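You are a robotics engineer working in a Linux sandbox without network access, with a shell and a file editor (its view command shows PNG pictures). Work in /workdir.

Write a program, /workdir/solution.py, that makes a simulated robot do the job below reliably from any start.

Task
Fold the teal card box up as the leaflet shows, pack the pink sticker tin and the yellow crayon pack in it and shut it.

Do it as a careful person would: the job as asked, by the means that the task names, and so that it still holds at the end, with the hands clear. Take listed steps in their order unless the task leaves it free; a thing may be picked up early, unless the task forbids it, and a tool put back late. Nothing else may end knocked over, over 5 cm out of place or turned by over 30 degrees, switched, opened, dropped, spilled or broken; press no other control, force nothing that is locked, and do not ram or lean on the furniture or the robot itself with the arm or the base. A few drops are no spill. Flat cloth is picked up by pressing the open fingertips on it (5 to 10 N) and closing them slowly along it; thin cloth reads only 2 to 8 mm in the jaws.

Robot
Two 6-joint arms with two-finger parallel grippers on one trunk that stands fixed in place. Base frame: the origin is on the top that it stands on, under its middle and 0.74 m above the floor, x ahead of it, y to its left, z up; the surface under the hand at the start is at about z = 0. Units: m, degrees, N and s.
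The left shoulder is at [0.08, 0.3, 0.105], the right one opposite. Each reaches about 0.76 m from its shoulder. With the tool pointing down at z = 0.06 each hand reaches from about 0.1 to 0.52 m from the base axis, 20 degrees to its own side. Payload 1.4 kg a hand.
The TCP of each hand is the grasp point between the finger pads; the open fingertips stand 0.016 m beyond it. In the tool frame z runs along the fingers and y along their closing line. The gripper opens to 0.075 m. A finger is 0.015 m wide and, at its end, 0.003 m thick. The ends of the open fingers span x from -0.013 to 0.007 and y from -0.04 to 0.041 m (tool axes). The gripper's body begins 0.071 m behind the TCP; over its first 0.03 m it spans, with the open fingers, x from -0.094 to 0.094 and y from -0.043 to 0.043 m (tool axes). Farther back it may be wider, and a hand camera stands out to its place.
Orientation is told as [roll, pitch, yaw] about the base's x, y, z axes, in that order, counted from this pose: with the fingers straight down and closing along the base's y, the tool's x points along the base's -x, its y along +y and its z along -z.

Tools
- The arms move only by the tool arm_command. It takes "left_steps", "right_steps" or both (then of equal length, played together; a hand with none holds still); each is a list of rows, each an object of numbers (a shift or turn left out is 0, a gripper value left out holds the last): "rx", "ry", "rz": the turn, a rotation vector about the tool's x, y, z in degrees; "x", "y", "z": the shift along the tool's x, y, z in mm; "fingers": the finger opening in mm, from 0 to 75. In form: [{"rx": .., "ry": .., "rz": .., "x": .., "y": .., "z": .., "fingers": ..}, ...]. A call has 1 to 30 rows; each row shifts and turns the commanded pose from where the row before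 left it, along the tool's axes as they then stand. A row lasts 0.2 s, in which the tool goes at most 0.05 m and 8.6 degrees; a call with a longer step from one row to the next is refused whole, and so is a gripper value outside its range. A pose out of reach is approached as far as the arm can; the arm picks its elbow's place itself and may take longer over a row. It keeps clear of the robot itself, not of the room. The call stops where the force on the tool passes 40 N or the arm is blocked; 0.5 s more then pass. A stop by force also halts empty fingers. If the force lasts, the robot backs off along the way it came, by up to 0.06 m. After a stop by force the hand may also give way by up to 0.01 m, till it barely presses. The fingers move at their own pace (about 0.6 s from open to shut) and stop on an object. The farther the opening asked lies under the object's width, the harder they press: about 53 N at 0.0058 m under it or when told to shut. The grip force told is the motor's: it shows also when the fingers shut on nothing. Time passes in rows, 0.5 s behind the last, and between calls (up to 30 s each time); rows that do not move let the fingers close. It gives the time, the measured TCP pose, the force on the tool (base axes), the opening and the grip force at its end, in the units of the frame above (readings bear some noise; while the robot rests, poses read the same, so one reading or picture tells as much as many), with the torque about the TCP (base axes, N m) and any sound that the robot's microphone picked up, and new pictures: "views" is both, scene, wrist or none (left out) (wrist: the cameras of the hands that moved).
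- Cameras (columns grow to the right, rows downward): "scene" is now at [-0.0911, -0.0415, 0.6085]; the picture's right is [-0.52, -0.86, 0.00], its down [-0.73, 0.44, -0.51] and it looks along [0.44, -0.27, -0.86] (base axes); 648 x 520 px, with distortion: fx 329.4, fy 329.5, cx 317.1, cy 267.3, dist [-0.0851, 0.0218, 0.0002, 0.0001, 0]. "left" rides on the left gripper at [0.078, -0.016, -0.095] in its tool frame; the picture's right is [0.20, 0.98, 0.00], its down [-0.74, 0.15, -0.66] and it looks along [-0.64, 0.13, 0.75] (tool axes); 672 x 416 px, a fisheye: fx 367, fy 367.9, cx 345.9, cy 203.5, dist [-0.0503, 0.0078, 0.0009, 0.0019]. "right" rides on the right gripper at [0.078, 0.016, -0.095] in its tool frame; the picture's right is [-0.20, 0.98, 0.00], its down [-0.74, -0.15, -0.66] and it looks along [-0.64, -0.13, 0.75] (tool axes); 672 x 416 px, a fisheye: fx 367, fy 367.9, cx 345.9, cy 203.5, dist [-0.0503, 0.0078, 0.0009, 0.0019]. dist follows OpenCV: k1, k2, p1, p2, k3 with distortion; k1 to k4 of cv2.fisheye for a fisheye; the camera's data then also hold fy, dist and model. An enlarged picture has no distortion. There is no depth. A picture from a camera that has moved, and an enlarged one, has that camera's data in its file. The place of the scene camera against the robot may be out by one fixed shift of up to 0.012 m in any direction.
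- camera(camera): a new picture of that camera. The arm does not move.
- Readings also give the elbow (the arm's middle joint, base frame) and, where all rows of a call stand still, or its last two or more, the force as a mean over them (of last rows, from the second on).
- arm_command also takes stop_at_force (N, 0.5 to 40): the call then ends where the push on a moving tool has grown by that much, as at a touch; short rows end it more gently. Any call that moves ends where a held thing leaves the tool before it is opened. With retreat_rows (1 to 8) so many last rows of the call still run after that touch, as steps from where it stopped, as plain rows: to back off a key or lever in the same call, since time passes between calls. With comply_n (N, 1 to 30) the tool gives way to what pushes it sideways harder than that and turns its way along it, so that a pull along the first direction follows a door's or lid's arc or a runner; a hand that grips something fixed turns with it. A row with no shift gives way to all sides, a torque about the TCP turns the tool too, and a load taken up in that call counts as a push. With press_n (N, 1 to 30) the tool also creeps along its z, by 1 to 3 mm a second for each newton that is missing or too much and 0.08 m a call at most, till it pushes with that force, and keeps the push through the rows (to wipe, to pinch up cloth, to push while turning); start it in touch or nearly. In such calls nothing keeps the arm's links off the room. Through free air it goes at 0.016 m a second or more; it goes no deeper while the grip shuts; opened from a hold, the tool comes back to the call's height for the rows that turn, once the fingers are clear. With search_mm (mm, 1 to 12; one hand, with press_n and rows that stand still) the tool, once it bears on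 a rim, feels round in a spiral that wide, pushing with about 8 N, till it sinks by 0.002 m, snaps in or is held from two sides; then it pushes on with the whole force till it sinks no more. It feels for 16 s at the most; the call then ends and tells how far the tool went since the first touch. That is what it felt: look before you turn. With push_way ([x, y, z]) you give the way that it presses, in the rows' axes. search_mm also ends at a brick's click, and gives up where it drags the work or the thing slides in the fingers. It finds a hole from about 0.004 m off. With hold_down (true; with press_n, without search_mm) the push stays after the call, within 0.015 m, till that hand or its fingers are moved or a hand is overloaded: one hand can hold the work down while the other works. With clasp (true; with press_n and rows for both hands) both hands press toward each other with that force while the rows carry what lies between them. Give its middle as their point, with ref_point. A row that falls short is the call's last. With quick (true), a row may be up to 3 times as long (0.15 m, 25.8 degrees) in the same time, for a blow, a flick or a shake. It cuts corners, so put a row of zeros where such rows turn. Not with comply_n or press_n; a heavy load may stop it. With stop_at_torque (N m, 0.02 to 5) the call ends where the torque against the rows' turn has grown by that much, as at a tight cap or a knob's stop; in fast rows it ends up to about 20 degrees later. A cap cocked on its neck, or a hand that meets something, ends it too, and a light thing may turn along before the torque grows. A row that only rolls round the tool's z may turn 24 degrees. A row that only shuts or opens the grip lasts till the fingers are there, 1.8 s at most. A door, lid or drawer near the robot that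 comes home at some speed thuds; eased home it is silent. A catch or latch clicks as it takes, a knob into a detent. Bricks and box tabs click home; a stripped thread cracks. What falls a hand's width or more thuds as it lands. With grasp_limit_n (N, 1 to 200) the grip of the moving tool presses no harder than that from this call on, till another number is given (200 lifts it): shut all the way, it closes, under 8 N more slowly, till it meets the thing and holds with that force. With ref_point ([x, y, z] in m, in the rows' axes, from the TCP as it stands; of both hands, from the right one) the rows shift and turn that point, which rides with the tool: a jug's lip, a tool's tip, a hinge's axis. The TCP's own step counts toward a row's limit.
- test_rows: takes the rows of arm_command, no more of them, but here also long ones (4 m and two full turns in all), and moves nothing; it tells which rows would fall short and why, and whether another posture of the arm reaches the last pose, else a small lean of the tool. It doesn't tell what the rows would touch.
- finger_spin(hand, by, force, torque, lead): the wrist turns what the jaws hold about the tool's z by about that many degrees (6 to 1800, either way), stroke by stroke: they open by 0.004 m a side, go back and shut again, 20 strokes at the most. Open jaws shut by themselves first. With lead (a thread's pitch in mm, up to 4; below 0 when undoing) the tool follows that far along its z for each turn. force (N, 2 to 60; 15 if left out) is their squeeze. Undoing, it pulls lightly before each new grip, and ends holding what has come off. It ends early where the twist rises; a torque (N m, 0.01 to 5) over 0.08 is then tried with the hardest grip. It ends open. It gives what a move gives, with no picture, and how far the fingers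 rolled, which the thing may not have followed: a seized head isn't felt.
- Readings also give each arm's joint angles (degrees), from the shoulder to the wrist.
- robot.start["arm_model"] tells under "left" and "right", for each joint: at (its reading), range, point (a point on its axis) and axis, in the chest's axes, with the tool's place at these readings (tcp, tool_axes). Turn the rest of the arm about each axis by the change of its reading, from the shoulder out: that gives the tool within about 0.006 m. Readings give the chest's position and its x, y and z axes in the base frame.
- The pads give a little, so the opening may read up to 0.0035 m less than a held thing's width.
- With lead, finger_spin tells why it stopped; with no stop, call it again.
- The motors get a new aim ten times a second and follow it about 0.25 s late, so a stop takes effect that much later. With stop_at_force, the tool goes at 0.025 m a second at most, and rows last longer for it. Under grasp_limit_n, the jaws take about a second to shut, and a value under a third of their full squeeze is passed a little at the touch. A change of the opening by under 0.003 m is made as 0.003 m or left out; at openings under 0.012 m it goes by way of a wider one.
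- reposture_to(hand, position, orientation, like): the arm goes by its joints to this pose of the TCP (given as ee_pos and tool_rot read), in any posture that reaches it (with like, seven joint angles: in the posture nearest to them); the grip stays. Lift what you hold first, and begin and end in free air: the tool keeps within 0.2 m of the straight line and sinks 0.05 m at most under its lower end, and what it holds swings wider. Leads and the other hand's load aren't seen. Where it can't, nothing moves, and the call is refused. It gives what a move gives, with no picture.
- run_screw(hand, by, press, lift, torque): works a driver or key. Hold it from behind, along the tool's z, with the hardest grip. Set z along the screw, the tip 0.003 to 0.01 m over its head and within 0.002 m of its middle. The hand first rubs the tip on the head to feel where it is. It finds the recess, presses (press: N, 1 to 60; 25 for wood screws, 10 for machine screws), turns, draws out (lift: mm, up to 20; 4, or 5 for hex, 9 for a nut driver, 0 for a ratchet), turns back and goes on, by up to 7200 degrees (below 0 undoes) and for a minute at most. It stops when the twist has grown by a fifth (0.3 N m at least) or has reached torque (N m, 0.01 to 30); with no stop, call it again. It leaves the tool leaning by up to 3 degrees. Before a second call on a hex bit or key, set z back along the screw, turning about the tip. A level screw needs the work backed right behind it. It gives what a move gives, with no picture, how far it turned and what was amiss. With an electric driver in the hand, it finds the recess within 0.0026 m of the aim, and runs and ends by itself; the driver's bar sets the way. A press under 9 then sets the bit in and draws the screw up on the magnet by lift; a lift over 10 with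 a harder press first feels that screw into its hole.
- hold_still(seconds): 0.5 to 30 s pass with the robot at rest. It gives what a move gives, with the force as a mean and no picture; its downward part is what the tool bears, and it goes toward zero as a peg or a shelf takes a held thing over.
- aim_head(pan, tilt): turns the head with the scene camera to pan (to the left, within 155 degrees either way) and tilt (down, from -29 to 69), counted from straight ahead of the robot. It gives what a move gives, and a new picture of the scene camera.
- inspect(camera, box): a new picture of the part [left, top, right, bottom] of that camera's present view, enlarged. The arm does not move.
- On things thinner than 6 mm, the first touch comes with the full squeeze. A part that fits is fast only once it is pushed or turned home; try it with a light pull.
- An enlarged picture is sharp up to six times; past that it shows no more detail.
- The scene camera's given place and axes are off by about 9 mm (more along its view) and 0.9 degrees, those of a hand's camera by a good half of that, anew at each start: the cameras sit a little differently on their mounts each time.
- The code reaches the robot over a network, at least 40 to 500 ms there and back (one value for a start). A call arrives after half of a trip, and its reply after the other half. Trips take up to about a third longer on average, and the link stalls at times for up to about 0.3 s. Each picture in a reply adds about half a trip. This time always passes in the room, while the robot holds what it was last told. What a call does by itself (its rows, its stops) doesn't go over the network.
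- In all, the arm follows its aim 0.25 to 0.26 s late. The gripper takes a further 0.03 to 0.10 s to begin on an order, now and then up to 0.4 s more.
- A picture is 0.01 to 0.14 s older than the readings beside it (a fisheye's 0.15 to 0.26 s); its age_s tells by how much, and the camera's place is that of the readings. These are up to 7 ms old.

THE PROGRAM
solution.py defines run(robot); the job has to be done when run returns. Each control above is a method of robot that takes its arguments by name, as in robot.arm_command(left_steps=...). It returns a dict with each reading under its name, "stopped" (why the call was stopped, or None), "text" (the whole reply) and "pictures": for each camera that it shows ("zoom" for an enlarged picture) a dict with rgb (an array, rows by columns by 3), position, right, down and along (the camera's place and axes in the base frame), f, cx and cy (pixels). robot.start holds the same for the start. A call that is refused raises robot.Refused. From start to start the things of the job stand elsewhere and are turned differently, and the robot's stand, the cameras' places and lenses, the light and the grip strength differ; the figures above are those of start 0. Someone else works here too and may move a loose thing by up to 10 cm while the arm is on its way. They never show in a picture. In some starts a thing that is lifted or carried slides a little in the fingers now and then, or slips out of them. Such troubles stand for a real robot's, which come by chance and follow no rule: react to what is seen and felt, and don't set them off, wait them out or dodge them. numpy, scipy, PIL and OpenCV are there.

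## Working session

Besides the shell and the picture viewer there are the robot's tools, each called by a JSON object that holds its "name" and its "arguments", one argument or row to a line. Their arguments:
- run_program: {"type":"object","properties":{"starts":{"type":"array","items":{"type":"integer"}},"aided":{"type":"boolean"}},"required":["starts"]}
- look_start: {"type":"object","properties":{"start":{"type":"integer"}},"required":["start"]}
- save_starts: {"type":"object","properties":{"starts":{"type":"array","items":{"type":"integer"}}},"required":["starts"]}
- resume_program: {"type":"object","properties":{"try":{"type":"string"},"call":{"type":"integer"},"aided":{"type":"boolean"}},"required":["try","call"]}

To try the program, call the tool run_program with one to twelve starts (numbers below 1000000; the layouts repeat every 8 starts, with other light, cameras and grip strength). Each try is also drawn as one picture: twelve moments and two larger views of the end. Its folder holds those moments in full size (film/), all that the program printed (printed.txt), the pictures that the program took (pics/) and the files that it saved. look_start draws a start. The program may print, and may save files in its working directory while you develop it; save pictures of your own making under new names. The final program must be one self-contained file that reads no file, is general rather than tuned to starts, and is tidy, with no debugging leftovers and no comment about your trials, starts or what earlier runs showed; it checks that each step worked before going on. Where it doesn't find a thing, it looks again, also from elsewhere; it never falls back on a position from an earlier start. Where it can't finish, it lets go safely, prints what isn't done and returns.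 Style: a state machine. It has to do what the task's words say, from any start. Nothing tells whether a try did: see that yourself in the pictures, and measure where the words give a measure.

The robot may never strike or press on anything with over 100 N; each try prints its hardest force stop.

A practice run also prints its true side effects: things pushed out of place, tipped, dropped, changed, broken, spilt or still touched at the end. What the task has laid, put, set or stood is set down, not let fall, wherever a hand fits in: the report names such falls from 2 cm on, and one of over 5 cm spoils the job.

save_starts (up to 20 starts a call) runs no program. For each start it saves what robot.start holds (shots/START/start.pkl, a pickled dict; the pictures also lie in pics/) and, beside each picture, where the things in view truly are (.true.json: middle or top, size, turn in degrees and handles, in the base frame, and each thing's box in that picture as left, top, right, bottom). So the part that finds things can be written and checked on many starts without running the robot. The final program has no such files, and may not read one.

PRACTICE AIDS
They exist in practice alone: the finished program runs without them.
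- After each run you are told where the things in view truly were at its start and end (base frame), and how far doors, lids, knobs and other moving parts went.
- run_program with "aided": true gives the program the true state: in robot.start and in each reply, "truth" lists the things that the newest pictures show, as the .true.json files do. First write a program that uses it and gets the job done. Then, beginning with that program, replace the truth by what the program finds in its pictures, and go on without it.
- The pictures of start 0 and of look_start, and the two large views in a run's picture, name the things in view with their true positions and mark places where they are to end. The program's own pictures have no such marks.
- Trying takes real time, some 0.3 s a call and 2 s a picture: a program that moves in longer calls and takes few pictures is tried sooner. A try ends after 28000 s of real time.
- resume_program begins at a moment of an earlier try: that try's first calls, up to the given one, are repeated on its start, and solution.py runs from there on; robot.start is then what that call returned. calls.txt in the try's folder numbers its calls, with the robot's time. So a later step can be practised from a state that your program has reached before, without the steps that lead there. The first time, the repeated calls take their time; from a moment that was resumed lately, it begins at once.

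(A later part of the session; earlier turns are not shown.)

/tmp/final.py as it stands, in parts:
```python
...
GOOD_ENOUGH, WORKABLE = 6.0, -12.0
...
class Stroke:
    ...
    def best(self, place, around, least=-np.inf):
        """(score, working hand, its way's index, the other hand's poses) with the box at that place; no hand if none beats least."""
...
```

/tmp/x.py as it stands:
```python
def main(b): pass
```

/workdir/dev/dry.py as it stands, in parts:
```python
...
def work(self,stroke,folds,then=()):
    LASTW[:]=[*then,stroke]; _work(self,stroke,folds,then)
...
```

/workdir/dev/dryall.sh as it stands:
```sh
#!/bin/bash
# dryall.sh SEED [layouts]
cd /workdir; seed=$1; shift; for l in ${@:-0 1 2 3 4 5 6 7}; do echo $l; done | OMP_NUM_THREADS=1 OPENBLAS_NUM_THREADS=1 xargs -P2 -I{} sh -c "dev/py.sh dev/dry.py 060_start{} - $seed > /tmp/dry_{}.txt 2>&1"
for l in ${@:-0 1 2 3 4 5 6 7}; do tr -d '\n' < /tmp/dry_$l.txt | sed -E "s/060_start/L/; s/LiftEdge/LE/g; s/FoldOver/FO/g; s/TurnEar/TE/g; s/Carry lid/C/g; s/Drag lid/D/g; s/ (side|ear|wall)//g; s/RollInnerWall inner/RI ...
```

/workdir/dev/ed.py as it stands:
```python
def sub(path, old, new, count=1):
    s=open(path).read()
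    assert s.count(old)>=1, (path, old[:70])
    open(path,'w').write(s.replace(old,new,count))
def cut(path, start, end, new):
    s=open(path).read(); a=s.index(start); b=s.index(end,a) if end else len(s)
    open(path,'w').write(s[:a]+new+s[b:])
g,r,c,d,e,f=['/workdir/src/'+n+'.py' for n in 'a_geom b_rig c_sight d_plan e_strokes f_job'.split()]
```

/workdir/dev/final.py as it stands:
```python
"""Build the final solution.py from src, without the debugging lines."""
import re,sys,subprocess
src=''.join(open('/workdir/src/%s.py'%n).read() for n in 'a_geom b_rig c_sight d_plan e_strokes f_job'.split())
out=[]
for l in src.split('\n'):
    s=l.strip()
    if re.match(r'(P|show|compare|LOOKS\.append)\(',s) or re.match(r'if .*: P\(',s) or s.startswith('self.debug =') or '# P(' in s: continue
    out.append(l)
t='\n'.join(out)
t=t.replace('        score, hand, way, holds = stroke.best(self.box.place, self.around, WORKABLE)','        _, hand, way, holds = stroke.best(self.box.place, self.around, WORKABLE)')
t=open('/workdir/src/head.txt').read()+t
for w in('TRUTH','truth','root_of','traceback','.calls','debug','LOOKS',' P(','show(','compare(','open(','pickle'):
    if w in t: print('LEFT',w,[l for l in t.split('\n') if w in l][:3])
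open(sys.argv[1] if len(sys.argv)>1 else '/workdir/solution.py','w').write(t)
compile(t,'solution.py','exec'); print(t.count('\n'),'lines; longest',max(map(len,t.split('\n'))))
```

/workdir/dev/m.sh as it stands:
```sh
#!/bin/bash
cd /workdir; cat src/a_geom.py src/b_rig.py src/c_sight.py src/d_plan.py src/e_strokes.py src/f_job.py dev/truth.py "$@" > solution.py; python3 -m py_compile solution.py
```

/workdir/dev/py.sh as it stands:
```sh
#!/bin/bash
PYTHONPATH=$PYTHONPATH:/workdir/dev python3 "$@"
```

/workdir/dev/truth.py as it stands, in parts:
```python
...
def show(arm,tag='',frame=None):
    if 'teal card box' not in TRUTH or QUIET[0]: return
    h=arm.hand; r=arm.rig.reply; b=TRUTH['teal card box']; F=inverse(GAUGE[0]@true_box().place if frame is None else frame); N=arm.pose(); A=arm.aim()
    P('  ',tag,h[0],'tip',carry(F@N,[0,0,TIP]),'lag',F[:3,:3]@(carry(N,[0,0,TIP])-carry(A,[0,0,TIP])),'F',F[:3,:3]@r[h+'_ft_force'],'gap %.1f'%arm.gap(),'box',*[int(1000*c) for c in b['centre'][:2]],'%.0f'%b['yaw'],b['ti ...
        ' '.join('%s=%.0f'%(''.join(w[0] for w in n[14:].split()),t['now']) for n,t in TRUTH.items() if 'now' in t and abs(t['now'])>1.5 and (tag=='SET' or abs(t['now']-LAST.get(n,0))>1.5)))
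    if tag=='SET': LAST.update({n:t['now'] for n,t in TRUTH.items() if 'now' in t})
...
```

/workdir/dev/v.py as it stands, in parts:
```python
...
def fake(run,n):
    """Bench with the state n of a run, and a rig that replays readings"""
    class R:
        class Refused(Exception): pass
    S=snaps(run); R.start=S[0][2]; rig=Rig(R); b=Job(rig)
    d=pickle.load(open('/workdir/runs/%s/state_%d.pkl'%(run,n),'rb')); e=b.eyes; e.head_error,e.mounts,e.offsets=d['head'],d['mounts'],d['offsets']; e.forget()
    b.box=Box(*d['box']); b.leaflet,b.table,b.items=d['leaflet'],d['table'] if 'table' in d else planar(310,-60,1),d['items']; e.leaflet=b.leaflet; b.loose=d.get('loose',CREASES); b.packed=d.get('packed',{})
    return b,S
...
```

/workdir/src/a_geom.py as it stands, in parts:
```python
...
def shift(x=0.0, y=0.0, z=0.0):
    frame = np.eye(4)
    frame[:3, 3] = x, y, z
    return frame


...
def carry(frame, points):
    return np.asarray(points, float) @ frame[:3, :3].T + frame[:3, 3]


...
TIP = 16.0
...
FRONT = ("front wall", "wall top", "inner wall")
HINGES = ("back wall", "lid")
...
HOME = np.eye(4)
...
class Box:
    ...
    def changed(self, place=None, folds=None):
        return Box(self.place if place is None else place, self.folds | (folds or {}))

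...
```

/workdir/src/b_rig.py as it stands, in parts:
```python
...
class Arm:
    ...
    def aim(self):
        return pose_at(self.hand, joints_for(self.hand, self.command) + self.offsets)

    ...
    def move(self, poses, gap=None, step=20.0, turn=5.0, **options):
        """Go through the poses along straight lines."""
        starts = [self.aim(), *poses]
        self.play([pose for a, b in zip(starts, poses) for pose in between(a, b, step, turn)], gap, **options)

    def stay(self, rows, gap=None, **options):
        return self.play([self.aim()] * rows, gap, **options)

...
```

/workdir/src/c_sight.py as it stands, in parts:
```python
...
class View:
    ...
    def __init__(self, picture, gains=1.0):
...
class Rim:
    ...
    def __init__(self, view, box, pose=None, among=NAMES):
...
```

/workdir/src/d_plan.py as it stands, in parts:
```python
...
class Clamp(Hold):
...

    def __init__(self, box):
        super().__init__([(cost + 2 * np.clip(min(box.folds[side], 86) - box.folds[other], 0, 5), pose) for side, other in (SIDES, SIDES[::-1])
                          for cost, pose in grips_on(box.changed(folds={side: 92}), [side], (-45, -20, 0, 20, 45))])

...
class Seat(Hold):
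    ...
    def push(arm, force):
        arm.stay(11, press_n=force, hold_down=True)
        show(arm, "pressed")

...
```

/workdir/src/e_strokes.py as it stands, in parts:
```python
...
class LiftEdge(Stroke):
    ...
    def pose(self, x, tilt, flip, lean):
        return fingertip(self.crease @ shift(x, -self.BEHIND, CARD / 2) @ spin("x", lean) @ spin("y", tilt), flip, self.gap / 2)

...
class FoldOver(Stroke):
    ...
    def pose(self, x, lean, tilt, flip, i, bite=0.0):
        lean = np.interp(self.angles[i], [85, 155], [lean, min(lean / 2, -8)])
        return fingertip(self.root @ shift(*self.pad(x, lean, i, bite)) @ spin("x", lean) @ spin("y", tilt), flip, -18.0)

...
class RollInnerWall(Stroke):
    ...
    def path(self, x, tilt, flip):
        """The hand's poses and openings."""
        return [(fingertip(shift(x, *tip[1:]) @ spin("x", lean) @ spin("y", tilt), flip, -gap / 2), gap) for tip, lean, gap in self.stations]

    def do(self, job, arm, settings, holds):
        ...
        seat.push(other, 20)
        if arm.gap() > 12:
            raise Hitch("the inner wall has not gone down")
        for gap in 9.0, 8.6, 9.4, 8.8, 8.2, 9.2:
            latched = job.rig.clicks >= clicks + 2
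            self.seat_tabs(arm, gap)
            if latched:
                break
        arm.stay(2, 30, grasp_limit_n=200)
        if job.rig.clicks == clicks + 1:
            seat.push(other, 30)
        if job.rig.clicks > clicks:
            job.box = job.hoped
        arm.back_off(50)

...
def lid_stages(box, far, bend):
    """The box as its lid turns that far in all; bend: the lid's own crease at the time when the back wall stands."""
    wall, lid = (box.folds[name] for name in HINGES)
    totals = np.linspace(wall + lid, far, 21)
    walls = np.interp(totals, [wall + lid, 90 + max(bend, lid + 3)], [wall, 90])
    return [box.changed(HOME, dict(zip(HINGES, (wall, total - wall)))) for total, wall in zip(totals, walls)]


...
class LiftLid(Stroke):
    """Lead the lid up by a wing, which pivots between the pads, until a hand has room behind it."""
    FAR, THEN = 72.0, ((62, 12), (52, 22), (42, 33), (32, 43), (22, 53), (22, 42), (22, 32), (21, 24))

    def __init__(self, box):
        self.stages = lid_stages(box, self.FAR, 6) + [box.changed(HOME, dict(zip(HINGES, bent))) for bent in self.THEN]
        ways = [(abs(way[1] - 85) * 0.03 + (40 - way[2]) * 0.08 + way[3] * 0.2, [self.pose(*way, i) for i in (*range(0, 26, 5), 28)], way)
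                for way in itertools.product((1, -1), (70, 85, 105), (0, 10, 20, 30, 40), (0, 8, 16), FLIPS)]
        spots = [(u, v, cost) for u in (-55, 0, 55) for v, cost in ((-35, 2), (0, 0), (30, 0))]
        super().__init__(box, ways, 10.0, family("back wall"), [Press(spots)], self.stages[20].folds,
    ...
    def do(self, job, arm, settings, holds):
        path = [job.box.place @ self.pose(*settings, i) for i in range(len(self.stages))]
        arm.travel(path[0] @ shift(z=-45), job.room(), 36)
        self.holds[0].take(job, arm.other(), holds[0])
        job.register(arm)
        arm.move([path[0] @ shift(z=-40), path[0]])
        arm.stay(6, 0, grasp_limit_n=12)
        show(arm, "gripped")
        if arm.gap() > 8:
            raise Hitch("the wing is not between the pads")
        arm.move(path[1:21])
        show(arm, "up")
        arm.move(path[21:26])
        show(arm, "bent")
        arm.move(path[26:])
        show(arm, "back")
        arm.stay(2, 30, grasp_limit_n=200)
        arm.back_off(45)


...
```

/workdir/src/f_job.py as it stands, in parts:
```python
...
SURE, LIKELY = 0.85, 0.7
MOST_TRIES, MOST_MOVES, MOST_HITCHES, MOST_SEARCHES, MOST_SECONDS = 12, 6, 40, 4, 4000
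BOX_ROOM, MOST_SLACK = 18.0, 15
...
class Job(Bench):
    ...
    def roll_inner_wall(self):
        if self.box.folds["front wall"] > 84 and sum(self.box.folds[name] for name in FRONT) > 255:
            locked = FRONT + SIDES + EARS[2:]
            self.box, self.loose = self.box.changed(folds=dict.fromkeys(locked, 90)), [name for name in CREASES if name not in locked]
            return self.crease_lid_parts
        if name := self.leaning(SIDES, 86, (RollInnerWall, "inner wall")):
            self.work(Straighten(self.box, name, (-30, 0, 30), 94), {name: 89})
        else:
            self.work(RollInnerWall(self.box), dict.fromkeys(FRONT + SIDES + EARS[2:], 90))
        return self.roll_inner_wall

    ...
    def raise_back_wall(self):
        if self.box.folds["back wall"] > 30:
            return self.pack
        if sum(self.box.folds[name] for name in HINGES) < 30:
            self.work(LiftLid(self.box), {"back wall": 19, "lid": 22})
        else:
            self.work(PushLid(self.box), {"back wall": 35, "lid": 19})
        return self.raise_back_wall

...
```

```bash
cd /workdir/runs/101_start108; ls pics/*.png | awk -F'[/_]' '$2>370 && $2<540' | tr '\n' ' '; grep -v "^   \(unsure\)" out.txt | sed -n '128,137p' | cut -c1-170; sed -n '428,440p' calls.txt | cut -c1-220; cat /workdir/dev/mont.py
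```

```text
pics/374_left.png pics/377_right.png pics/390_zoom.png pics/393_left.png pics/400_zoom.png pics/402_right.png pics/409_zoom.png pics/412_right.png pics/420_zoom.png pics/423_left.png pics/427_right.png pics/460_zoom.png pics/461_scene.png pics/462_zoom.png pics/463_scene.png pics/464_zoom.png pics/466_right.png pics/468_zoom.png pics/470_right.png pics/472_zoom.png pics/474_left.png pics/476_zoom.png pics/478_left.png pics/480_zoom.png pics/481_zoom.png pics/483_scene.png pics/484_zoom.png pics/485_scene.png pics/486_zoom.png pics/488_right.png pics/490_zoom.png pics/492_right.png pics/494_zoom.png pics/496_left.png pics/498_zoom.png pics/500_left.png pics/502_zoom.png pics/503_zoom.png pics/505_scene.png pics/506_zoom.png pics/507_scene.png pics/508_zoom.png pics/510_right.png pics/512_zoom.png pics/514_right.png pics/516_zoom.png pics/518_left.png pics/520_zoom.png pics/522_left.png pics/524_zoom.png pics/525_zoom.png pics/526_scene.png pics/527_zoom.png pics/528_scene.png pics/529_zoom.png pics/531_right.png pics/533_zoom.png pics/535_right.png pics/537_zoom.png pics/539_left.png    look 531 0.97 at [284. -76.  33.] err [ 9.5 -2.7 -0.8] wt+4 iw-4 | rs=88 | STATE 355 20m
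-- Straighten left side 20.0 right  call 355
   gripped r tip [-97.7   0.3  34. ] lag [-0.1  0.4  0.9] F [-0.3  0.4  0.3] gap 2.5 box 285 -76 32 0 
   upright r tip [-92.7  -0.   33.8] lag [-1.7 -0.1  0.4] F [-3.  -1.   1.3] gap 2.5 box 286 -76 32 0 ls=92 lfe=88
   look 540 0.97 at [286. -76.  32.] err [10.  -2.2 -0.5] wt+5 iw-4 | ls=89 | STATE 364 20m
MOVE [291.5 -65.   46.4] 2.8
-- Carry lid 20.0 right  call 364
   gripped r tip [94.4 -0.3 34.4] lag [-0.2 -1.1  0.9] F [-1.2 -0.4 -0.7] gap 2.3 box 284 -77 32 0 
   look 499 0.97 at [278. -63.  46.] err [10.  -2.  -0.4] wt+4 iw-4 |  | STATE 374 21m
-- RollInnerWall inner wall 5.6 right (-45, -24, 1) [90.4 20. ] [ 75. -76.] call 374
428 1055.1 s arm_command
429 1055.3 s inspect
430 1060.8 s arm_command
431 1061.9 s arm_command
432 1066.7 s arm_command
433 1066.9 s inspect
434 1071.1 s inspect
435 1072.6 s camera
436 1073.4 s inspect
437 1074.8 s camera
438 1078.4 s inspect
439 1083.9 s arm_command
440 1085.0 s arm_command
import sys,glob
from PIL import Image, ImageDraw
def mont(fs,cols=3,scale=1.0,out='/tmp/m0.png',crop=None):
    ims=[Image.open(f).convert('RGB') for f in fs]
    if crop: ims=[i.crop(crop) for i in ims]
    W=int(max(i.size[0] for i in ims)*scale);H=int(max(i.size[1] for i in ims)*scale)
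    rows=(len(ims)+cols-1)//cols
    o=Image.new('RGB',(W*cols,H*rows))
    for k,(i,f) in enumerate(zip(ims,fs)):
        i=i.resize((int(i.size[0]*scale),int(i.size[1]*scale)),Image.LANCZOS)
        ImageDraw.Draw(i).text((3,3),f.split('/')[-1][:-4],fill=(255,0,0))
        o.paste(i,((k%cols)*W,(k//cols)*H))
    o.save(out)
if __name__=='__main__':
    mont(sys.argv[3:],int(sys.argv[1]),float(sys.argv[2]))
```

```bash
cd /workdir/runs/101_start108; python3 /workdir/dev/mont.py 3 0.62 pics/420_zoom.png pics/460_zoom.png pics/461_scene.png pics/466_right.png pics/474_left.png pics/478_left.png
```

```text
(no output)
```

View /tmp/m0.png

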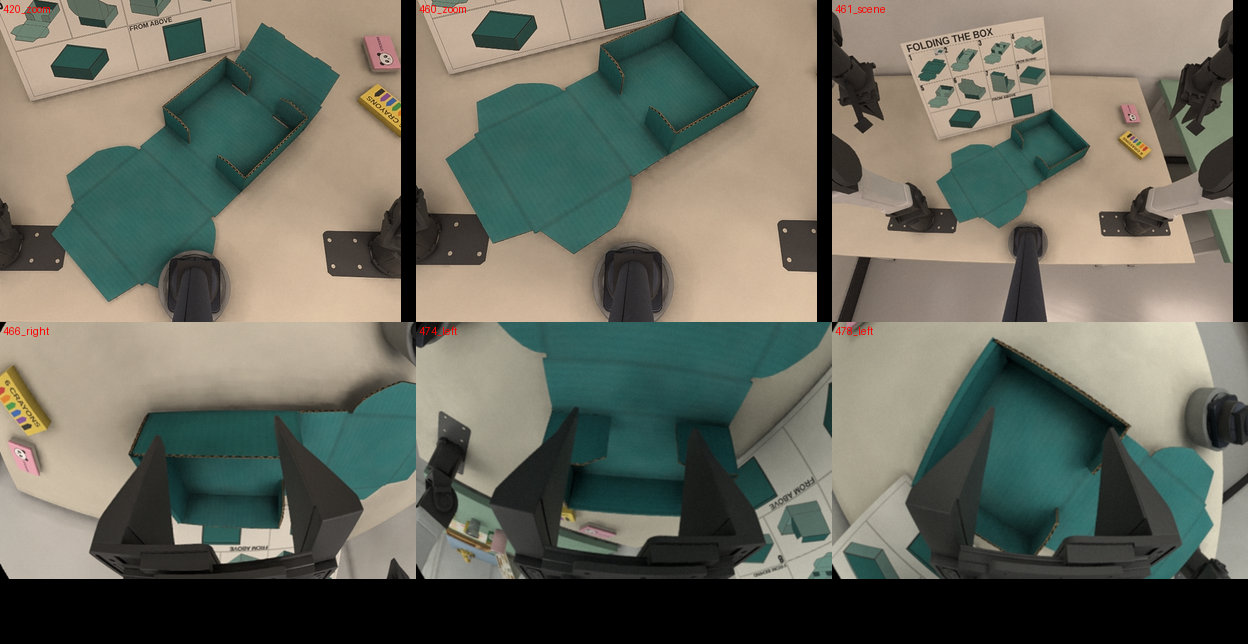

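```bash
cd /workdir; grep -h -A7 "^-- LiftLid" runs/101_start108/out.txt runs/099_start66/out.txt | grep "Lift\|bent\|look\|HITCH" | sed -E 's/F \[[^]]*\]//; s/err \[[^]]*\]//; s/ +/ /g' | cut -c1-150; grep -n "wt=" runs/101_start106/out.txt | grep look | sed -E 's/err \[[^]]*\]//; s/ +/ /g' | cut -c1-140
```

```text
-- LiftLid lid 8.6 left (1, 70, 0, 16, -1) [-55. 30.] call 716
 bent l tip [ 94.2 149.6 91.2] lag [12.3 16.6 0.6] gap 4.0 box 352 -165 68 0 rlw=76 bw=25 l=30
 look 370 0.89 at [ 347. -164. 70.] bw-5 l+8 | bw=21 l=6 rlw=93 | STATE 735 43m
-- LiftLid lid 4.7 left (1, 85, 0, 16, -1) [-55. 0.] call 735
 bent l tip [ 89.2 156.4 106.4] lag [15.5 20.6 1.3] gap 3.8 box 355 -164 66 0 rlw=79 bw=30 l=23
 look 350 0.89 at [ 353. -164. 68.] | l=-1 | STATE 753 44m
-- LiftLid lid 7.8 left (1, 85, 0, 16, -1) [-55. 30.] call 763
 bent l tip [ 92.3 162.3 105.5] lag [15.1 18. 0.4] gap 2.5 box 326 -146 66 0 rlw=76 bw=30 l=20
 look 330 0.79 at [ 316. -143. 71.] bw-3 | bw=23 | STATE 784 46m
-- LiftLid lid 4.7 left (1, 85, 0, 16, -1) [ -0. -35.] call 784
 bent l tip [ 88. 155.1 104.8] lag [19.2 20.3 -0.3] gap 3.8 box 325 -138 67 0 rlw=80 bw=68 l=29
-- LiftLid lid 3.9 left (-1, 105, 0, 16, -1) [-0. 30.] call 824
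 bent l tip [-93.8 145.9 128.1] lag [-11.1 19.3 3.7] gap 6.3 box 247 -91 -16 0 bw=27 l=36 llw=77
 look 490 0.97 at [248. -90. -17.] | bw=28 l=12 | STATE 843 49m
-- LiftLid lid 7.4 left (1, 70, 0, 16, -1) [-55. 0.] call 621
 bent l tip [ 88.2 159.1 90.3] lag [18.1 17.1 -0.3] gap 3.3 box 449 -68 76 0 rlw=79 bw=27 l=19
 look 353 0.92 at [444. -70. 80.] iw+3 bw+4 l-6 lf+5 | bw=15 rlw=94 | STATE 640 35m
-- LiftLid lid 11.0 left (1, 105, 0, 16, -1) [-0. 0.] call 650
 bent l tip [ 93.5 164. 125.4] lag [18. 28.1 1. ] gap 3.3 box 388 -40 83 0 rlw=80 bw=27 l=30
 look 405 0.91 at [386. -41. 85.] iw+3 bw-6 l+8 | bw=22 l=4 | STATE 668 37m
-- LiftLid lid 9.9 right (-1, 85, 0, 8, -1) [ 0. -0.] call 668
 bent r tip [-88.6 142.3 107. ] lag [-8.7 14.4 2.1] gap 3.3 box 388 -44 87 0 bw=30 l=30 llw=85
 look 377 0.90 at [388. -43. 87.] bw-5 l+7 | bw=26 l=8 llw=95 | STATE 687 38m
169: look 354 0.95 at [215. 172. 12.] wt-5 | rs=91 rfe=90 fw=90 wt=95 iw=86 | STATE 432 28m
244: look 375 0.91 at [382. -53. 84.] wt+8 iw-7 bw-5 l+6 | rbe=88 wt=82 iw=97 bw=22 l=15 | STATE 621 37m
```

```bash
cd /workdir; PYTHONPATH=dev python3 - <<'EOF'
from ed import *
sub(f,'''        if self.box.folds["front wall"] > 84 and sum(self.box.folds[name] for name in FRONT) > 255:
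''','''        wall, total = self.box.folds["front wall"], sum(self.box.folds[name] for name in FRONT)
        heard = self.rig.clicks >= (2 if self.tries[RollInnerWall, "inner wall"] < 3 else 1)
        if wall > 75 and heard or wall > 84 and total > 255:
''')
sub(f,'''        if sum(self.box.folds[name] for name in HINGES) < 30:
            self.work(LiftLid(self.box), {"back wall": 19, "lid": 22})
''','''        lifts = self.tries[LiftLid, "lid"]
        if sum(self.box.folds[name] for name in HINGES) < (22 if lifts > 2 + self.tries[PushLid, "lid"] else 30):
            self.work(LiftLid(self.box, min(1 + 0.15 * lifts, 1.3)), {"back wall": 19, "lid": 22})
''')
sub(f,'12, 6, 40, 4, 4000','12, 6, 40, 6, 4000')
sub(e,'''    """Lead the lid up by a wing, which pivots between the pads, until a hand has room behind it."""''',
 '''    """Lead the lid up by a wing, which pivots between the pads, and bend its crease until a hand has room behind it."""''')
sub(e,'''    def __init__(self, box):
        self.stages = lid_stages(box, self.FAR, 6) + [box.changed(HOME, dict(zip(HINGES, bent))) for bent in self.THEN]
''','''    def __init__(self, box, farther):
        self.stages = lid_stages(box, self.FAR, 6) + [box.changed(HOME, {"back wall": wall, "lid": lid * farther}) for wall, lid in self.THEN]
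''')
sub(e,'''        show(arm, "bent")
        arm.move(path[26:])
''','''        back = job.box.place[:3, 1]
        trail = np.clip((carry(arm.pose(), [0, 0, TIP]) - carry(arm.aim(), [0, 0, TIP])) @ back, 0, 20)
        arm.move([shift(*-trail * back) @ path[25]], step=10)
        show(arm, "bent")
        arm.move(path[26:])
''')
sub(e,'''        arm.stay(2, 30, grasp_limit_n=200)
        if job.rig.clicks == clicks + 1:
            seat.push(other, 30)
''','''        seat.push(other, 5)
        arm.stay(2, 30, grasp_limit_n=200)
        if job.rig.clicks == clicks + 1:
            seat.push(other, 30)
''')
EOF
grep -n "LiftLid" dev/dry.py | head; cat dev/dry.py | head -70; grep -n "HITCH\|RollInner" runs/095_start63/out.txt | tail -3
```

```text
# kinematic dry run of the whole state machine on a layout: dry.py RUN STATE [seed]
from v import *
import solution as S, glob
run=sys.argv[1]; n=int(sys.argv[2]) if sys.argv[2]!='-' else min(int(f.split('_')[-1][:-4]) for f in glob.glob('/workdir/runs/%s/state_*.pkl'%run))
seed=int(sys.argv[3]) if len(sys.argv)>3 else 0; rng=np.random.default_rng(seed)
b,SN=fake(run,n); r0=[s for s in SN if s[2].get('call',0)<=n][-1][2]; scene=[s for s in SN if s[0]=='scene' and s[2].get('call',0)<=n][-1]
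b.rig.reply=r0; b.eyes.whole=view_of(b,scene); b.rig.reply=dict(r0)
if not b.packed and b.loose==CREASES:
    T={}
    for s in SN[:8]: T.update(s[3])
    b.items={k:planar(T[k]['centre'][0]*1000,T[k]['centre'][1]*1000,T[k]['yaw']) for k in ITEMS}
del SN
OUT=[]
def PP(*a):
    s=' '.join(map(str,a))
    if s.startswith('--'): OUT.append(' '.join(s.split('(')[0].split('call')[0].split('[')[0].split()[1:]).replace('right','r').replace('left','l'))
    elif s.startswith('SLIDE'): OUT.append('=>%d,%d'%tuple(a[2][:2]+a[3][:2]))
    elif s.startswith('MOVE'):
        if a[1] is not None: OUT.append('->%d,%d,%d'%tuple(a[1]))
    elif 'HITCH' in s or 'WARN' in s or 'no way' in s: OUT.append('\n  !'+s+'\n')
S.P=PP; S.show=lambda *a,**k:None; S.compare=S.show; S.print=S.show
S.TRUTH.update({k:dict(centre=0,yaw=0) for k in ITEMS})
def setpose(h,pose):
    r=b.rig.reply; r[h+'_ee_pos']=pose[:3,3]/1000; r[h+'_tool_rot']=Rotation.from_matrix(pose[:3,:3]@DOWN[:3,:3]).as_euler('xyz',degrees=True)
for arm in b.rig.arms.values(): arm.command=arm.reading()
def ask(control,**k):
    rig=b.rig
    if control=='arm_command':
        for h in HANDS:
            if h+'_steps' in k:
                arm=rig.arms[h]; pose=arm.reading(); J=[]
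                for row in k[h+'_steps']:
                    pose=pose@twist(np.array([row[q] for q in ROW_KEYS])); J.append(joints_for(h,pose))
                    if 'fingers' in row: rig.reply[h+'_finger_gap']=row['fingers']/1000
                J=np.array(J); setpose(h,pose); o=arm.other(); room=b.around
                if 'press_n' in k: rig.clicks+=1
                cov=room.covers(h,J+arm.offsets,arm.gap()); rd=cov[:,1]
                w=dict(joint=joint_room(J).min(),arms=arms_apart(cov,room.covers(o.hand,o.joints(),o.gap())[0]).min()+5,
                       leaf=(Room(room.blocks[:4],None).distance(cov[:,0])-BALL_RADII).min()-3,mast=(np.hypot(rd[...,0]+MAST_LEAN*rd[...,2],rd[...,1])-MAST_ROOM-BALL_RADII).min()+4)
                for q,val in w.items():
                    if val<0: PP('WARN',h,q,round(val,1),'j%d'%(1+np.minimum(J-JOINT_RANGE[:,0],JOINT_RANGE[:,1]-J).min(0).argmin()) if q=='joint' else '',[f.name+':%d'%f.lineno for f in traceback.extract_stack() if f.filename.endswith('solution.py')][-3:-1])
    return rig.reply
b.rig.ask=ask
def look(self):
    box=self.hoped or self.box
    if self.hoped and np.abs(self.hoped.place-self.box.place).max()>8: box=box.changed(box.place@planar(*rng.normal(0,[4,4,1.5])))
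    self.box=box; self.park(); self.hoped,self.wary=None,[]
Bench.look=look; Bench.register=lambda *a,**k:None; Bench.locate=lambda s,name:s.items[name]
b.eyes.wrist=lambda arm:None; S.find_item=lambda v,name,table:(b.items[name],0); Pack.is_held=lambda s,a:True; LiftEdge.level=lambda *a:None
S.MOST_HITCHES=2; S.CHANCE=np.random.default_rng(seed)
LASTW=[]; _work=Bench.work
def work(self,stroke,folds,then=()):
    LASTW[:]=[*then,stroke]; _work(self,stroke,folds,then)
Bench.work=work
t0=time.time(); b.run(getattr(b,sys.argv[4]) if len(sys.argv)>4 else b.make_room)
print(run,'%ds'%(time.time()-t0),'; '.join(OUT))
if 'HITCH' in ''.join(OUT) and LASTW:
    pickle.dump((run,n,b.box.place,b.box.folds,b.items,b.packed,b.loose,LASTW),open('/tmp/dead_%s.pkl'%run[-1],'wb'))
343:HITCH recover the box is not made out
350:HITCH recover the box is not made out
353:HITCH recover dev time limit
```

```bash
cd /workdir; grep -A16 "^-- RollInner" runs/095_start63/out.txt | cut -c1-170; dev/m.sh /tmp/x.py; time dev/dryall.sh 2 7 4
```

```text
-- RollInnerWall inner wall 9.4 right (-45, -24, 1) [90.4 20. ] [ 75. -76.] call 388
   hold l tip [92.1 20.6 34.3] lag [-0.3  0.6 -0. ] F [-1.4 -0.2 11.6] gap 2.0 box 182 -137 90 0 rs=92 rfe=88
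STOPPED call 399 [[26.0, -17.5, 0.0, 135.6, 48.9, 67.6, -58.2], [3.0, -4.0, 17.8]] ['perform:2212', 'do:1558']
HITCH roll_inner_wall right arm: stopped in row 12 (right hand): the force on the tool passed its limit at 52 N (the readings are from after the stop); the commanded pose
   unsure 174 0.21
   unsure 176 0.28
   unsure 176 0.28
   unsure 176 0.28
   unsure 176 0.28
   look 176 0.28 at [ 313. -297.   17.] err [  3.8 269.3  59.2] rs-10 rfe-10 rbe-54 lfe+17 lbe-86 fw+51 wt+80 iw+29 bw+64 | rs=86 fw=49 wt=14 iw=61 | STATE 430 16m
HITCH recover the box is not made out
   unsure 164 0.02
   unsure 250 0.37
   unsure 250 0.37
   unsure 250 0.37
   unsure 276 0.38
   look 276 0.38 at [ 313. -297.   17.] err [-90.  167.8  15.8] rs+25 ls-9 rfe-94 rbe-119 lfe-11 lbe-77 fw-62 wt+31 iw+11 bw+54 rlw-6 lf-8 |  | STATE 451 17m
L7 109s ->204,-198,51;D 20 l;LE r 20 r;FO r 13 l;->274,-303,64;C 20 r;LE l 19 r;FO l 8 r;->297,-283,54;C 20 r;TE r back 7 r;->382,-394,49;=>598,-275;Slide pack 11 r;->326,-345,30;=>395,-639;Slide tin 14 r;->373,-386,42;C 20 r;TE l back 11 r;LE inner 19 r;->270,-209,37;C 20 r;TE r front 16 r;TE l front 16 r;->153,-112,52;C 20 r;FO inner 10 r;->163,-113,80;C 20 l;RIW 9 r;->290,-228,49;C 20 r;LE r w 20 r;FO r w 18 l;->405,-367,31;->443,-373,35;C 20 r;LE l w 9 r;FO l w -2 r;LE lid flap 18 r;FO lid flap 18 l;->266,-173,28;->302,-223,70;C 20 r;->219,-107,27;->352,-353,30;C 19 r;LiftLid 2 l;->327,-256,27;C 20 r;PushLid 9 l;=>395,-609;Slide tin 14 r;Pack tin 7 r;=>538,-335;Slide pack 11 r;Pack pack 9 r;->278,-246,16;C 20 r;TuckFlap 7 l

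L4 60s =>315,-350;Slide pack 14 r;=>441,-279;Slide tin 14 r;=>471,-369;Slide tin 14 r;LE r 20 l;FO r 14 l;->267,-19,37;C 20 l;LE l 20 l;FO l 17 r;TE r back 16 l;TE l back 18 l;LE inner 19 r;TE r front 8 r;TE l front 16 r;->206,185,-1;C 20 l;FO inner 12 r;->225,172,10;C 20 l;RIW 11 r;->208,-100,12;C 18 l;LE r w 20 l;FO r w 15 l;->364,-151,52;C 20 r;LE l w 15 r;FO l w 12 r;->352,-143,30;C 20 r;LE lid flap 18 r;FO lid flap 17 l;->218,-84,-10;C 20 r;LiftLid 13 l;PushLid 5 l;Pack tin 7 r;Pack pack 9 r;TuckFlap 6 l

real	1m50.048s
user	2m48.745s
sys	0m0.731s
```

```bash
cd /workdir; cat > /tmp/q2.py <<'EOF'
import sys; sys.path.insert(0,'/workdir/dev')
from v import *
import solution as S
for run,n in (('101_start111',717),('101_start111',819),('101_start108',735)):
    b,SN=fake(run,n)
    for far in (1,1.15,1.3):
        st=LiftLid(b.box,far); r=st.best(b.box.place,b.around,WORKABLE); print(run,n,far,len(st.costs),round(r[0],1),r[1],r[2] is not None and st.settings[r[2]])
EOF
dev/py.sh /tmp/q2.py; python3 dev/final.py; wc -l solution.py; sed -n 1,30p solution.py; grep -n "P(\|show(\|TRUTH\|LOOKS\|debug\|root_of" solution.py; python3 -m pyflakes solution.py 2>&1 | head
```

```text
101_start111 717 1 108 4.0 left (1, 70, 0, 8, -1)
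101_start111 717 1.15 90 4.0 left (1, 70, 0, 8, -1)
101_start111 717 1.3 84 4.0 left (1, 70, 0, 8, -1)
101_start111 819 1 112 12.0 left (1, 85, 0, 16, -1)
101_start111 819 1.15 94 8.9 left (1, 85, 0, 16, -1)
101_start111 819 1.3 76 7.4 left (1, 70, 0, 16, -1)
101_start108 735 1 106 8.4 left (1, 70, 0, 16, -1)
101_start108 735 1.15 94 8.4 left (1, 70, 0, 16, -1)
101_start108 735 1.3 80 7.2 left (1, 70, 0, 16, -1)
2523 lines; longest 159
2523 solution.py
"""Fold the teal card box as its leaflet shows, pack the sticker tin and the crayon pack in it, and shut it.

The job is a state machine (class Job). Each state does one stroke on the box, fits a model of the box with all its
creases to a new picture, and names the next state by what it has seen; so a stroke that has not worked is done again,
in another way. Any hitch leads to the state "recover", which lets go and looks anew.
"""
import collections
import contextlib
import functools
import itertools
import math
import re

import cv2
import numpy as np
from scipy import optimize
from scipy.spatial import ConvexHull, cKDTree
from scipy.spatial.transform import Rotation

HANDS = ("left", "right")
OTHER = {"left": "right", "right": "left"}
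CHANCE = np.random.default_rng(0)


# ---------------------------------------------------------------- frames (4 x 4, mm, degrees)

def shift(x=0.0, y=0.0, z=0.0):
    frame = np.eye(4)
    frame[:3, 3] = x, y, z
    return frame
python3.13: No module named pyflakes
```

```bash
cd /workdir; cat > /tmp/q3.py <<'EOF'
import dis, builtins, types, sys
sys.path.insert(0,'/workdir')
import solution as S
src=open('/workdir/solution.py').read(); code=compile(src,'s','exec'); used=set()
def walk(c):
    for i in dis.get_instructions(c):
        if i.opname=='LOAD_GLOBAL' and not hasattr(S,i.argval) and not hasattr(builtins,i.argval): print('UNDEFINED',i.argval,c.co_name)
        if i.opname.startswith('LOAD') and isinstance(i.argval,str): used.add(i.argval)
    for k in c.co_consts:
        if isinstance(k,types.CodeType): walk(k)
walk(code)
print('unused globals',[n for n in vars(S) if n not in used and not n.startswith('__')])
for n,c in vars(S).items():
    if isinstance(c,type) and c.__module__=='solution': print(end=' '.join('%s.%s '%(n,m) for m in vars(c) if m not in used and not m.startswith('__')))
EOF
dev/py.sh /tmp/q3.py; cp -r src bak/src_102; cp solution.py bak/solution_102.py
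```

```text
unused globals []
```

{"name": "run_program", "arguments": {
  "starts": [136,137,138,139,140,141,142,143,144,145,146,147]
}}

```text
start 136: the program ran to its end; ended at 1594 s after 672 calls; force stops 0; side effects: none; picture: runs/102_start136/film.png
truly, at the start (base frame, m): teal card box middle [0.156, -0.147, 0.002], turned 5.0 degrees; pink sticker tin middle [0.079, -0.51, 0.009], turned -1.0 degrees; teal card box inside top [0.156, -0.145, 0.003], turned 5.0 degrees; yellow crayon pack middle [0.233, -0.492, 0.008], turned -22.0 degrees; teal card box inner wall middle [0.172, -0.321, 0.002], turned to -0.0 degrees (shut 90.0, open 0.0); teal card box wall top middle [0.169, -0.289, 0.002], turned to -0.0 degrees (shut 90.0, open 0.0); teal card box right lid wing middle [0.244, 0.082, 0.002], turned to 0.0 degrees (shut 90.0, open 0.0); teal card box front wall middle [0.166, -0.257, 0.002], turned to -0.0 degrees (shut 90.0, open 0.0); teal card box lid flap middle [0.126, 0.169, 0.002], turned to 0.0 degrees (shut 90.0, open 0.0); teal card box left front ear middle [0.046, -0.265, 0.002], turned to -0.0 degrees (shut 90.0, open 0.0); teal card box right front ear middle [0.286, -0.243, 0.002], turned to -0.0 degrees (shut 90.0, open 0.0); teal card box lid middle [0.136, 0.069, 0.002], turned to 0.0 degrees (shut 90.0, open 0.0); teal card box right back ear middle [0.266, -0.028, 0.002], turned to 0.0 degrees (shut 90.0, open 0.0); teal card box left side middle [0.036, -0.158, 0.002], turned to 0.0 degrees (shut 90.0, open 0.0); teal card box back wall middle [0.145, -0.036, 0.002], turned to -0.0 degrees (shut 90.0, open 0.0); teal card box right side middle [0.276, -0.135, 0.002], turned to -0.0 degrees (shut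 90.0, open 0.0)
truly, at the end (base frame, m): teal card box middle [0.248, 0.028, 0.002], turned -24.0 degrees; card box leaflet middle [0.471, -0.211, 0.133], turned -108.0 degrees; teal card box left back ear middle [0.224, 0.125, 0.031], turned to 89.5 degrees (shut 90.0, open 0.0); teal card box back wall middle [0.282, 0.104, 0.031], turned to 87.9 degrees (shut 90.0, open 0.0); teal card box right back ear middle [0.337, 0.074, 0.031], turned to 89.5 degrees (shut 90.0, open 0.0); teal card box left lid wing middle [0.172, 0.067, 0.037], turned to 94.4 degrees (shut 90.0, open 0.0); teal card box lid middle [0.251, 0.035, 0.059], turned to 92.3 degrees (shut 90.0, open 0.0); teal card box left side middle [0.165, 0.066, 0.031], turned to 89.3 degrees (shut 90.0, open 0.0); teal card box wall top middle [0.216, -0.043, 0.06], turned to 87.0 degrees (shut 90.0, open 0.0); teal card box front wall middle [0.215, -0.046, 0.031], turned to 89.5 degrees (shut 90.0, open 0.0); teal card box inner wall middle [0.218, -0.04, 0.031], turned to 92.3 degrees (shut 90.0, open 0.0); teal card box lid flap middle [0.22, -0.036, 0.035], turned to 87.5 degrees (shut 90.0, open 0.0); teal card box right lid wing middle [0.327, -0.003, 0.037], turned to 96.1 degrees (shut 90.0, open 0.0); teal card box right side middle [0.332, -0.009, 0.031], turned to 89.3 degrees (shut 90.0, open 0.0); teal card box left front ear middle [0.159, -0.018, 0.031], turned to 89.6 degrees (shut 90.0, open 0.0)
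truly, parts that move: teal card box inner wall turns from 90 (shut) to 0 (open) degrees: -0 at the start, -0 to 130 on the way, 92.3 at the end; teal card box wall top turns from 90 (shut) to 0 (open) degrees: -0 at the start, -0.5 to 90.1 on the way, 87 at the end; teal card box right lid wing turns from 90 (shut) to 0 (open) degrees: 0 at the start, 0 to 172 on the way, 96.1 at the end; teal card box front wall turns from 90 (shut) to 0 (open) degrees: -0 at the start, -0.2 to 90.5 on the way, 89.5 at the end; teal card box lid flap turns from 90 (shut) to 0 (open) degrees: 0 at the start, 0 to 112.6 on the way, 87.5 at the end; teal card box left front ear turns from 90 (shut) to 0 (open) degrees: -0 at the start, -78.8 to 161.6 on the way, 89.6 at the end; teal card box right front ear turns from 90 (shut) to 0 (open) degrees: -0 at the start, -74.3 to 162.3 on the way, 89.6 at the end; teal card box lid turns from 90 (shut) to 0 (open) degrees: 0 at the start, -5.8 to 92.3 on the way, 92.3 at the end
The box is folded, packed and shut.

start 137: the program ran to its end; ended at 1911 s after 802 calls; force stops 0; side effects: none; picture: runs/102_start137/film.png
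truly, at the start (base frame, m): teal card box middle [0.189, 0.108, 0.002], turned 38.0 degrees; pink sticker tin middle [0.04, -0.155, 0.009], turned -18.0 degrees; teal card box inside top [0.188, 0.11, 0.003], turned 38.0 degrees; yellow crayon pack middle [0.303, -0.127, 0.008], turned 34.0 degrees; card box leaflet middle [0.497, 0.256, 0.133], turned -96.0 degrees; teal card box right side middle [0.284, 0.183, 0.002], turned to -0.0 degrees (shut 90.0, open 0.0); teal card box right back ear middle [0.217, 0.267, 0.002], turned to 0.0 degrees (shut 90.0, open 0.0); teal card box right front ear middle [0.35, 0.098, 0.002], turned to -0.0 degrees (shut 90.0, open 0.0); teal card box right lid wing middle [0.139, 0.349, 0.002], turned to 0.0 degrees (shut 90.0, open 0.0); teal card box inner wall middle [0.297, -0.029, 0.002], turned to -0.0 degrees (shut 90.0, open 0.0); teal card box back wall middle [0.12, 0.195, 0.002], turned to -0.0 degrees (shut 90.0, open 0.0); teal card box front wall middle [0.257, 0.021, 0.002], turned to -0.0 degrees (shut 90.0, open 0.0); teal card box wall top middle [0.277, -0.004, 0.002], turned to -0.0 degrees (shut 90.0, open 0.0); teal card box left front ear middle [0.161, -0.051, 0.002], turned to -0.0 degrees (shut 90.0, open 0.0); teal card box lid middle [0.055, 0.278, 0.002], turned to -0.0 degrees (shut 90.0, open 0.0); teal card box left side middle [0.094, 0.034, 0.002], turned to 0.0 degrees (shut 90.0, open 0.0)
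truly, at the end (base frame, m): teal card box middle [0.284, -0.122, 0.002], turned 3.0 degrees; teal card box inside top [0.284, -0.121, 0.003], turned 3.0 degrees; teal card box wall top middle [0.288, -0.201, 0.059], turned to 92.4 degrees (shut 90.0, open 0.0); teal card box front wall middle [0.288, -0.204, 0.031], turned to 89.5 degrees (shut 90.0, open 0.0); teal card box left front ear middle [0.226, -0.204, 0.031], turned to 89.6 degrees (shut 90.0, open 0.0); teal card box inner wall middle [0.288, -0.197, 0.031], turned to 87.0 degrees (shut 90.0, open 0.0); teal card box lid flap middle [0.288, -0.192, 0.032], turned to 86.7 degrees (shut 90.0, open 0.0); card box leaflet middle [0.498, 0.256, 0.133], turned -96.0 degrees; teal card box lid middle [0.284, -0.115, 0.058], turned to 93.1 degrees (shut 90.0, open 0.0); teal card box left lid wing middle [0.199, -0.123, 0.036], turned to 94.2 degrees (shut 90.0, open 0.0); teal card box left side middle [0.192, -0.127, 0.031], turned to 89.6 degrees (shut 90.0, open 0.0); teal card box right lid wing middle [0.37, -0.114, 0.036], turned to 91.9 degrees (shut 90.0, open 0.0); teal card box right side middle [0.375, -0.118, 0.031], turned to 91.0 degrees (shut 90.0, open 0.0); teal card box left back ear middle [0.218, -0.047, 0.031], turned to 89.5 degrees (shut 90.0, open 0.0); teal card box back wall middle [0.28, -0.04, 0.031], turned to 87.9 degrees (shut 90.0, open 0.0); teal card box right back ear middle [0.341, -0.041, 0.03], turned to 89.8 degrees (shut 90.0, open 0.0)
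truly, parts that move: teal card box right side turns from 90 (shut) to 0 (open) degrees: -0 at the start, -0 to 161.6 on the way, 91 at the end; teal card box right back ear turns from 90 (shut) to 0 (open) degrees: 0 at the start, -78.9 to 172 on the way, 89.8 at the end; teal card box right front ear turns from 90 (shut) to 0 (open) degrees: -0 at the start, -78.8 to 159.3 on the way, 89.6 at the end; teal card box right lid wing turns from 90 (shut) to 0 (open) degrees: 0 at the start, 0 to 172 on the way, 91.9 at the end; teal card box inner wall turns from 90 (shut) to 0 (open) degrees: -0 at the start, -0 to 125.1 on the way, 87 at the end; teal card box back wall turns from 90 (shut) to 0 (open) degrees: -0 at the start, -1.7 to 90.5 on the way, 87.9 at the end; teal card box front wall turns from 90 (shut) to 0 (open) degrees: -0 at the start, -0.2 to 90.6 on the way, 89.5 at the end; teal card box wall top turns from 90 (shut) to 0 (open) degrees: -0 at the start, -0.7 to 94.9 on the way, 92.4 at the end
make_room: left arm: row 7 (row 7: the arm would meet the robot's body; short by 0.005 m and 0.0 degrees)
The box is folded, packed and shut.

start 138: the program ran to its end; ended at 1731 s after 748 calls; force stops 1, the hardest at 40 N; side effects: none; picture: runs/102_start138/film.png
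truly, at the start (base frame, m): teal card box middle [0.165, 0.125, 0.002], turned 12.0 degrees; pink sticker tin middle [0.037, -0.107, 0.009], turned 11.0 degrees; teal card box inside top [0.165, 0.127, 0.003], turned 12.0 degrees; yellow crayon pack middle [0.219, -0.141, 0.008], turned 6.0 degrees; teal card box right back ear middle [0.261, 0.256, 0.002], turned to 0.0 degrees (shut 90.0, open 0.0); card box leaflet middle [0.459, 0.308, 0.133], turned -76.0 degrees; teal card box right lid wing middle [0.227, 0.363, 0.002], turned to 0.0 degrees (shut 90.0, open 0.0); teal card box right side middle [0.283, 0.15, 0.002], turned to -0.0 degrees (shut 90.0, open 0.0); teal card box back wall middle [0.142, 0.234, 0.002], turned to -0.0 degrees (shut 90.0, open 0.0); teal card box lid middle [0.12, 0.337, 0.002], turned to 0.0 degrees (shut 90.0, open 0.0); teal card box lid flap middle [0.1, 0.436, 0.002], turned to 0.0 degrees (shut 90.0, open 0.0); teal card box right front ear middle [0.305, 0.045, 0.002], turned to -0.0 degrees (shut 90.0, open 0.0); teal card box left lid wing middle [0.013, 0.318, 0.002], turned to 0.0 degrees (shut 90.0, open 0.0); teal card box left back ear middle [0.025, 0.206, 0.002], turned to 0.0 degrees (shut 90.0, open 0.0); teal card box front wall middle [0.188, 0.017, 0.002], turned to -0.0 degrees (shut 90.0, open 0.0); teal card box inner wall middle [0.202, -0.046, 0.002], turned to -0.0 degrees (shut 90.0, open 0.0)
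truly, at the end (base frame, m): teal card box middle [0.378, -0.106, 0.002], turned 14.0 degrees; teal card box inside top [0.377, -0.105, 0.003], turned 14.0 degrees; yellow crayon pack middle [0.412, -0.091, 0.011], turned 105.0 degrees; card box leaflet middle [0.459, 0.308, 0.133], turned -75.0 degrees; teal card box left front ear middle [0.337, -0.197, 0.03], turned to 89.6 degrees (shut 90.0, open 0.0); teal card box wall top middle [0.397, -0.182, 0.059], turned to 92.2 degrees (shut 90.0, open 0.0); teal card box front wall middle [0.398, -0.185, 0.031], turned to 89.5 degrees (shut 90.0, open 0.0); teal card box inner wall middle [0.396, -0.179, 0.031], turned to 87.1 degrees (shut 90.0, open 0.0); teal card box lid flap middle [0.395, -0.174, 0.031], turned to 86.2 degrees (shut 90.0, open 0.0); teal card box left side middle [0.289, -0.129, 0.031], turned to 90.4 degrees (shut 90.0, open 0.0); teal card box left lid wing middle [0.294, -0.123, 0.035], turned to 94.2 degrees (shut 90.0, open 0.0); teal card box lid middle [0.376, -0.099, 0.057], turned to 93.6 degrees (shut 90.0, open 0.0); teal card box left back ear middle [0.298, -0.045, 0.03], turned to 89.5 degrees (shut 90.0, open 0.0); teal card box right lid wing middle [0.457, -0.082, 0.035], turned to 100.7 degrees (shut 90.0, open 0.0); teal card box right side middle [0.466, -0.084, 0.031], turned to 90.6 degrees (shut 90.0, open 0.0); teal card box back wall middle [0.357, -0.026, 0.031], turned to 87.9 degrees (shut 90.0, open 0.0)
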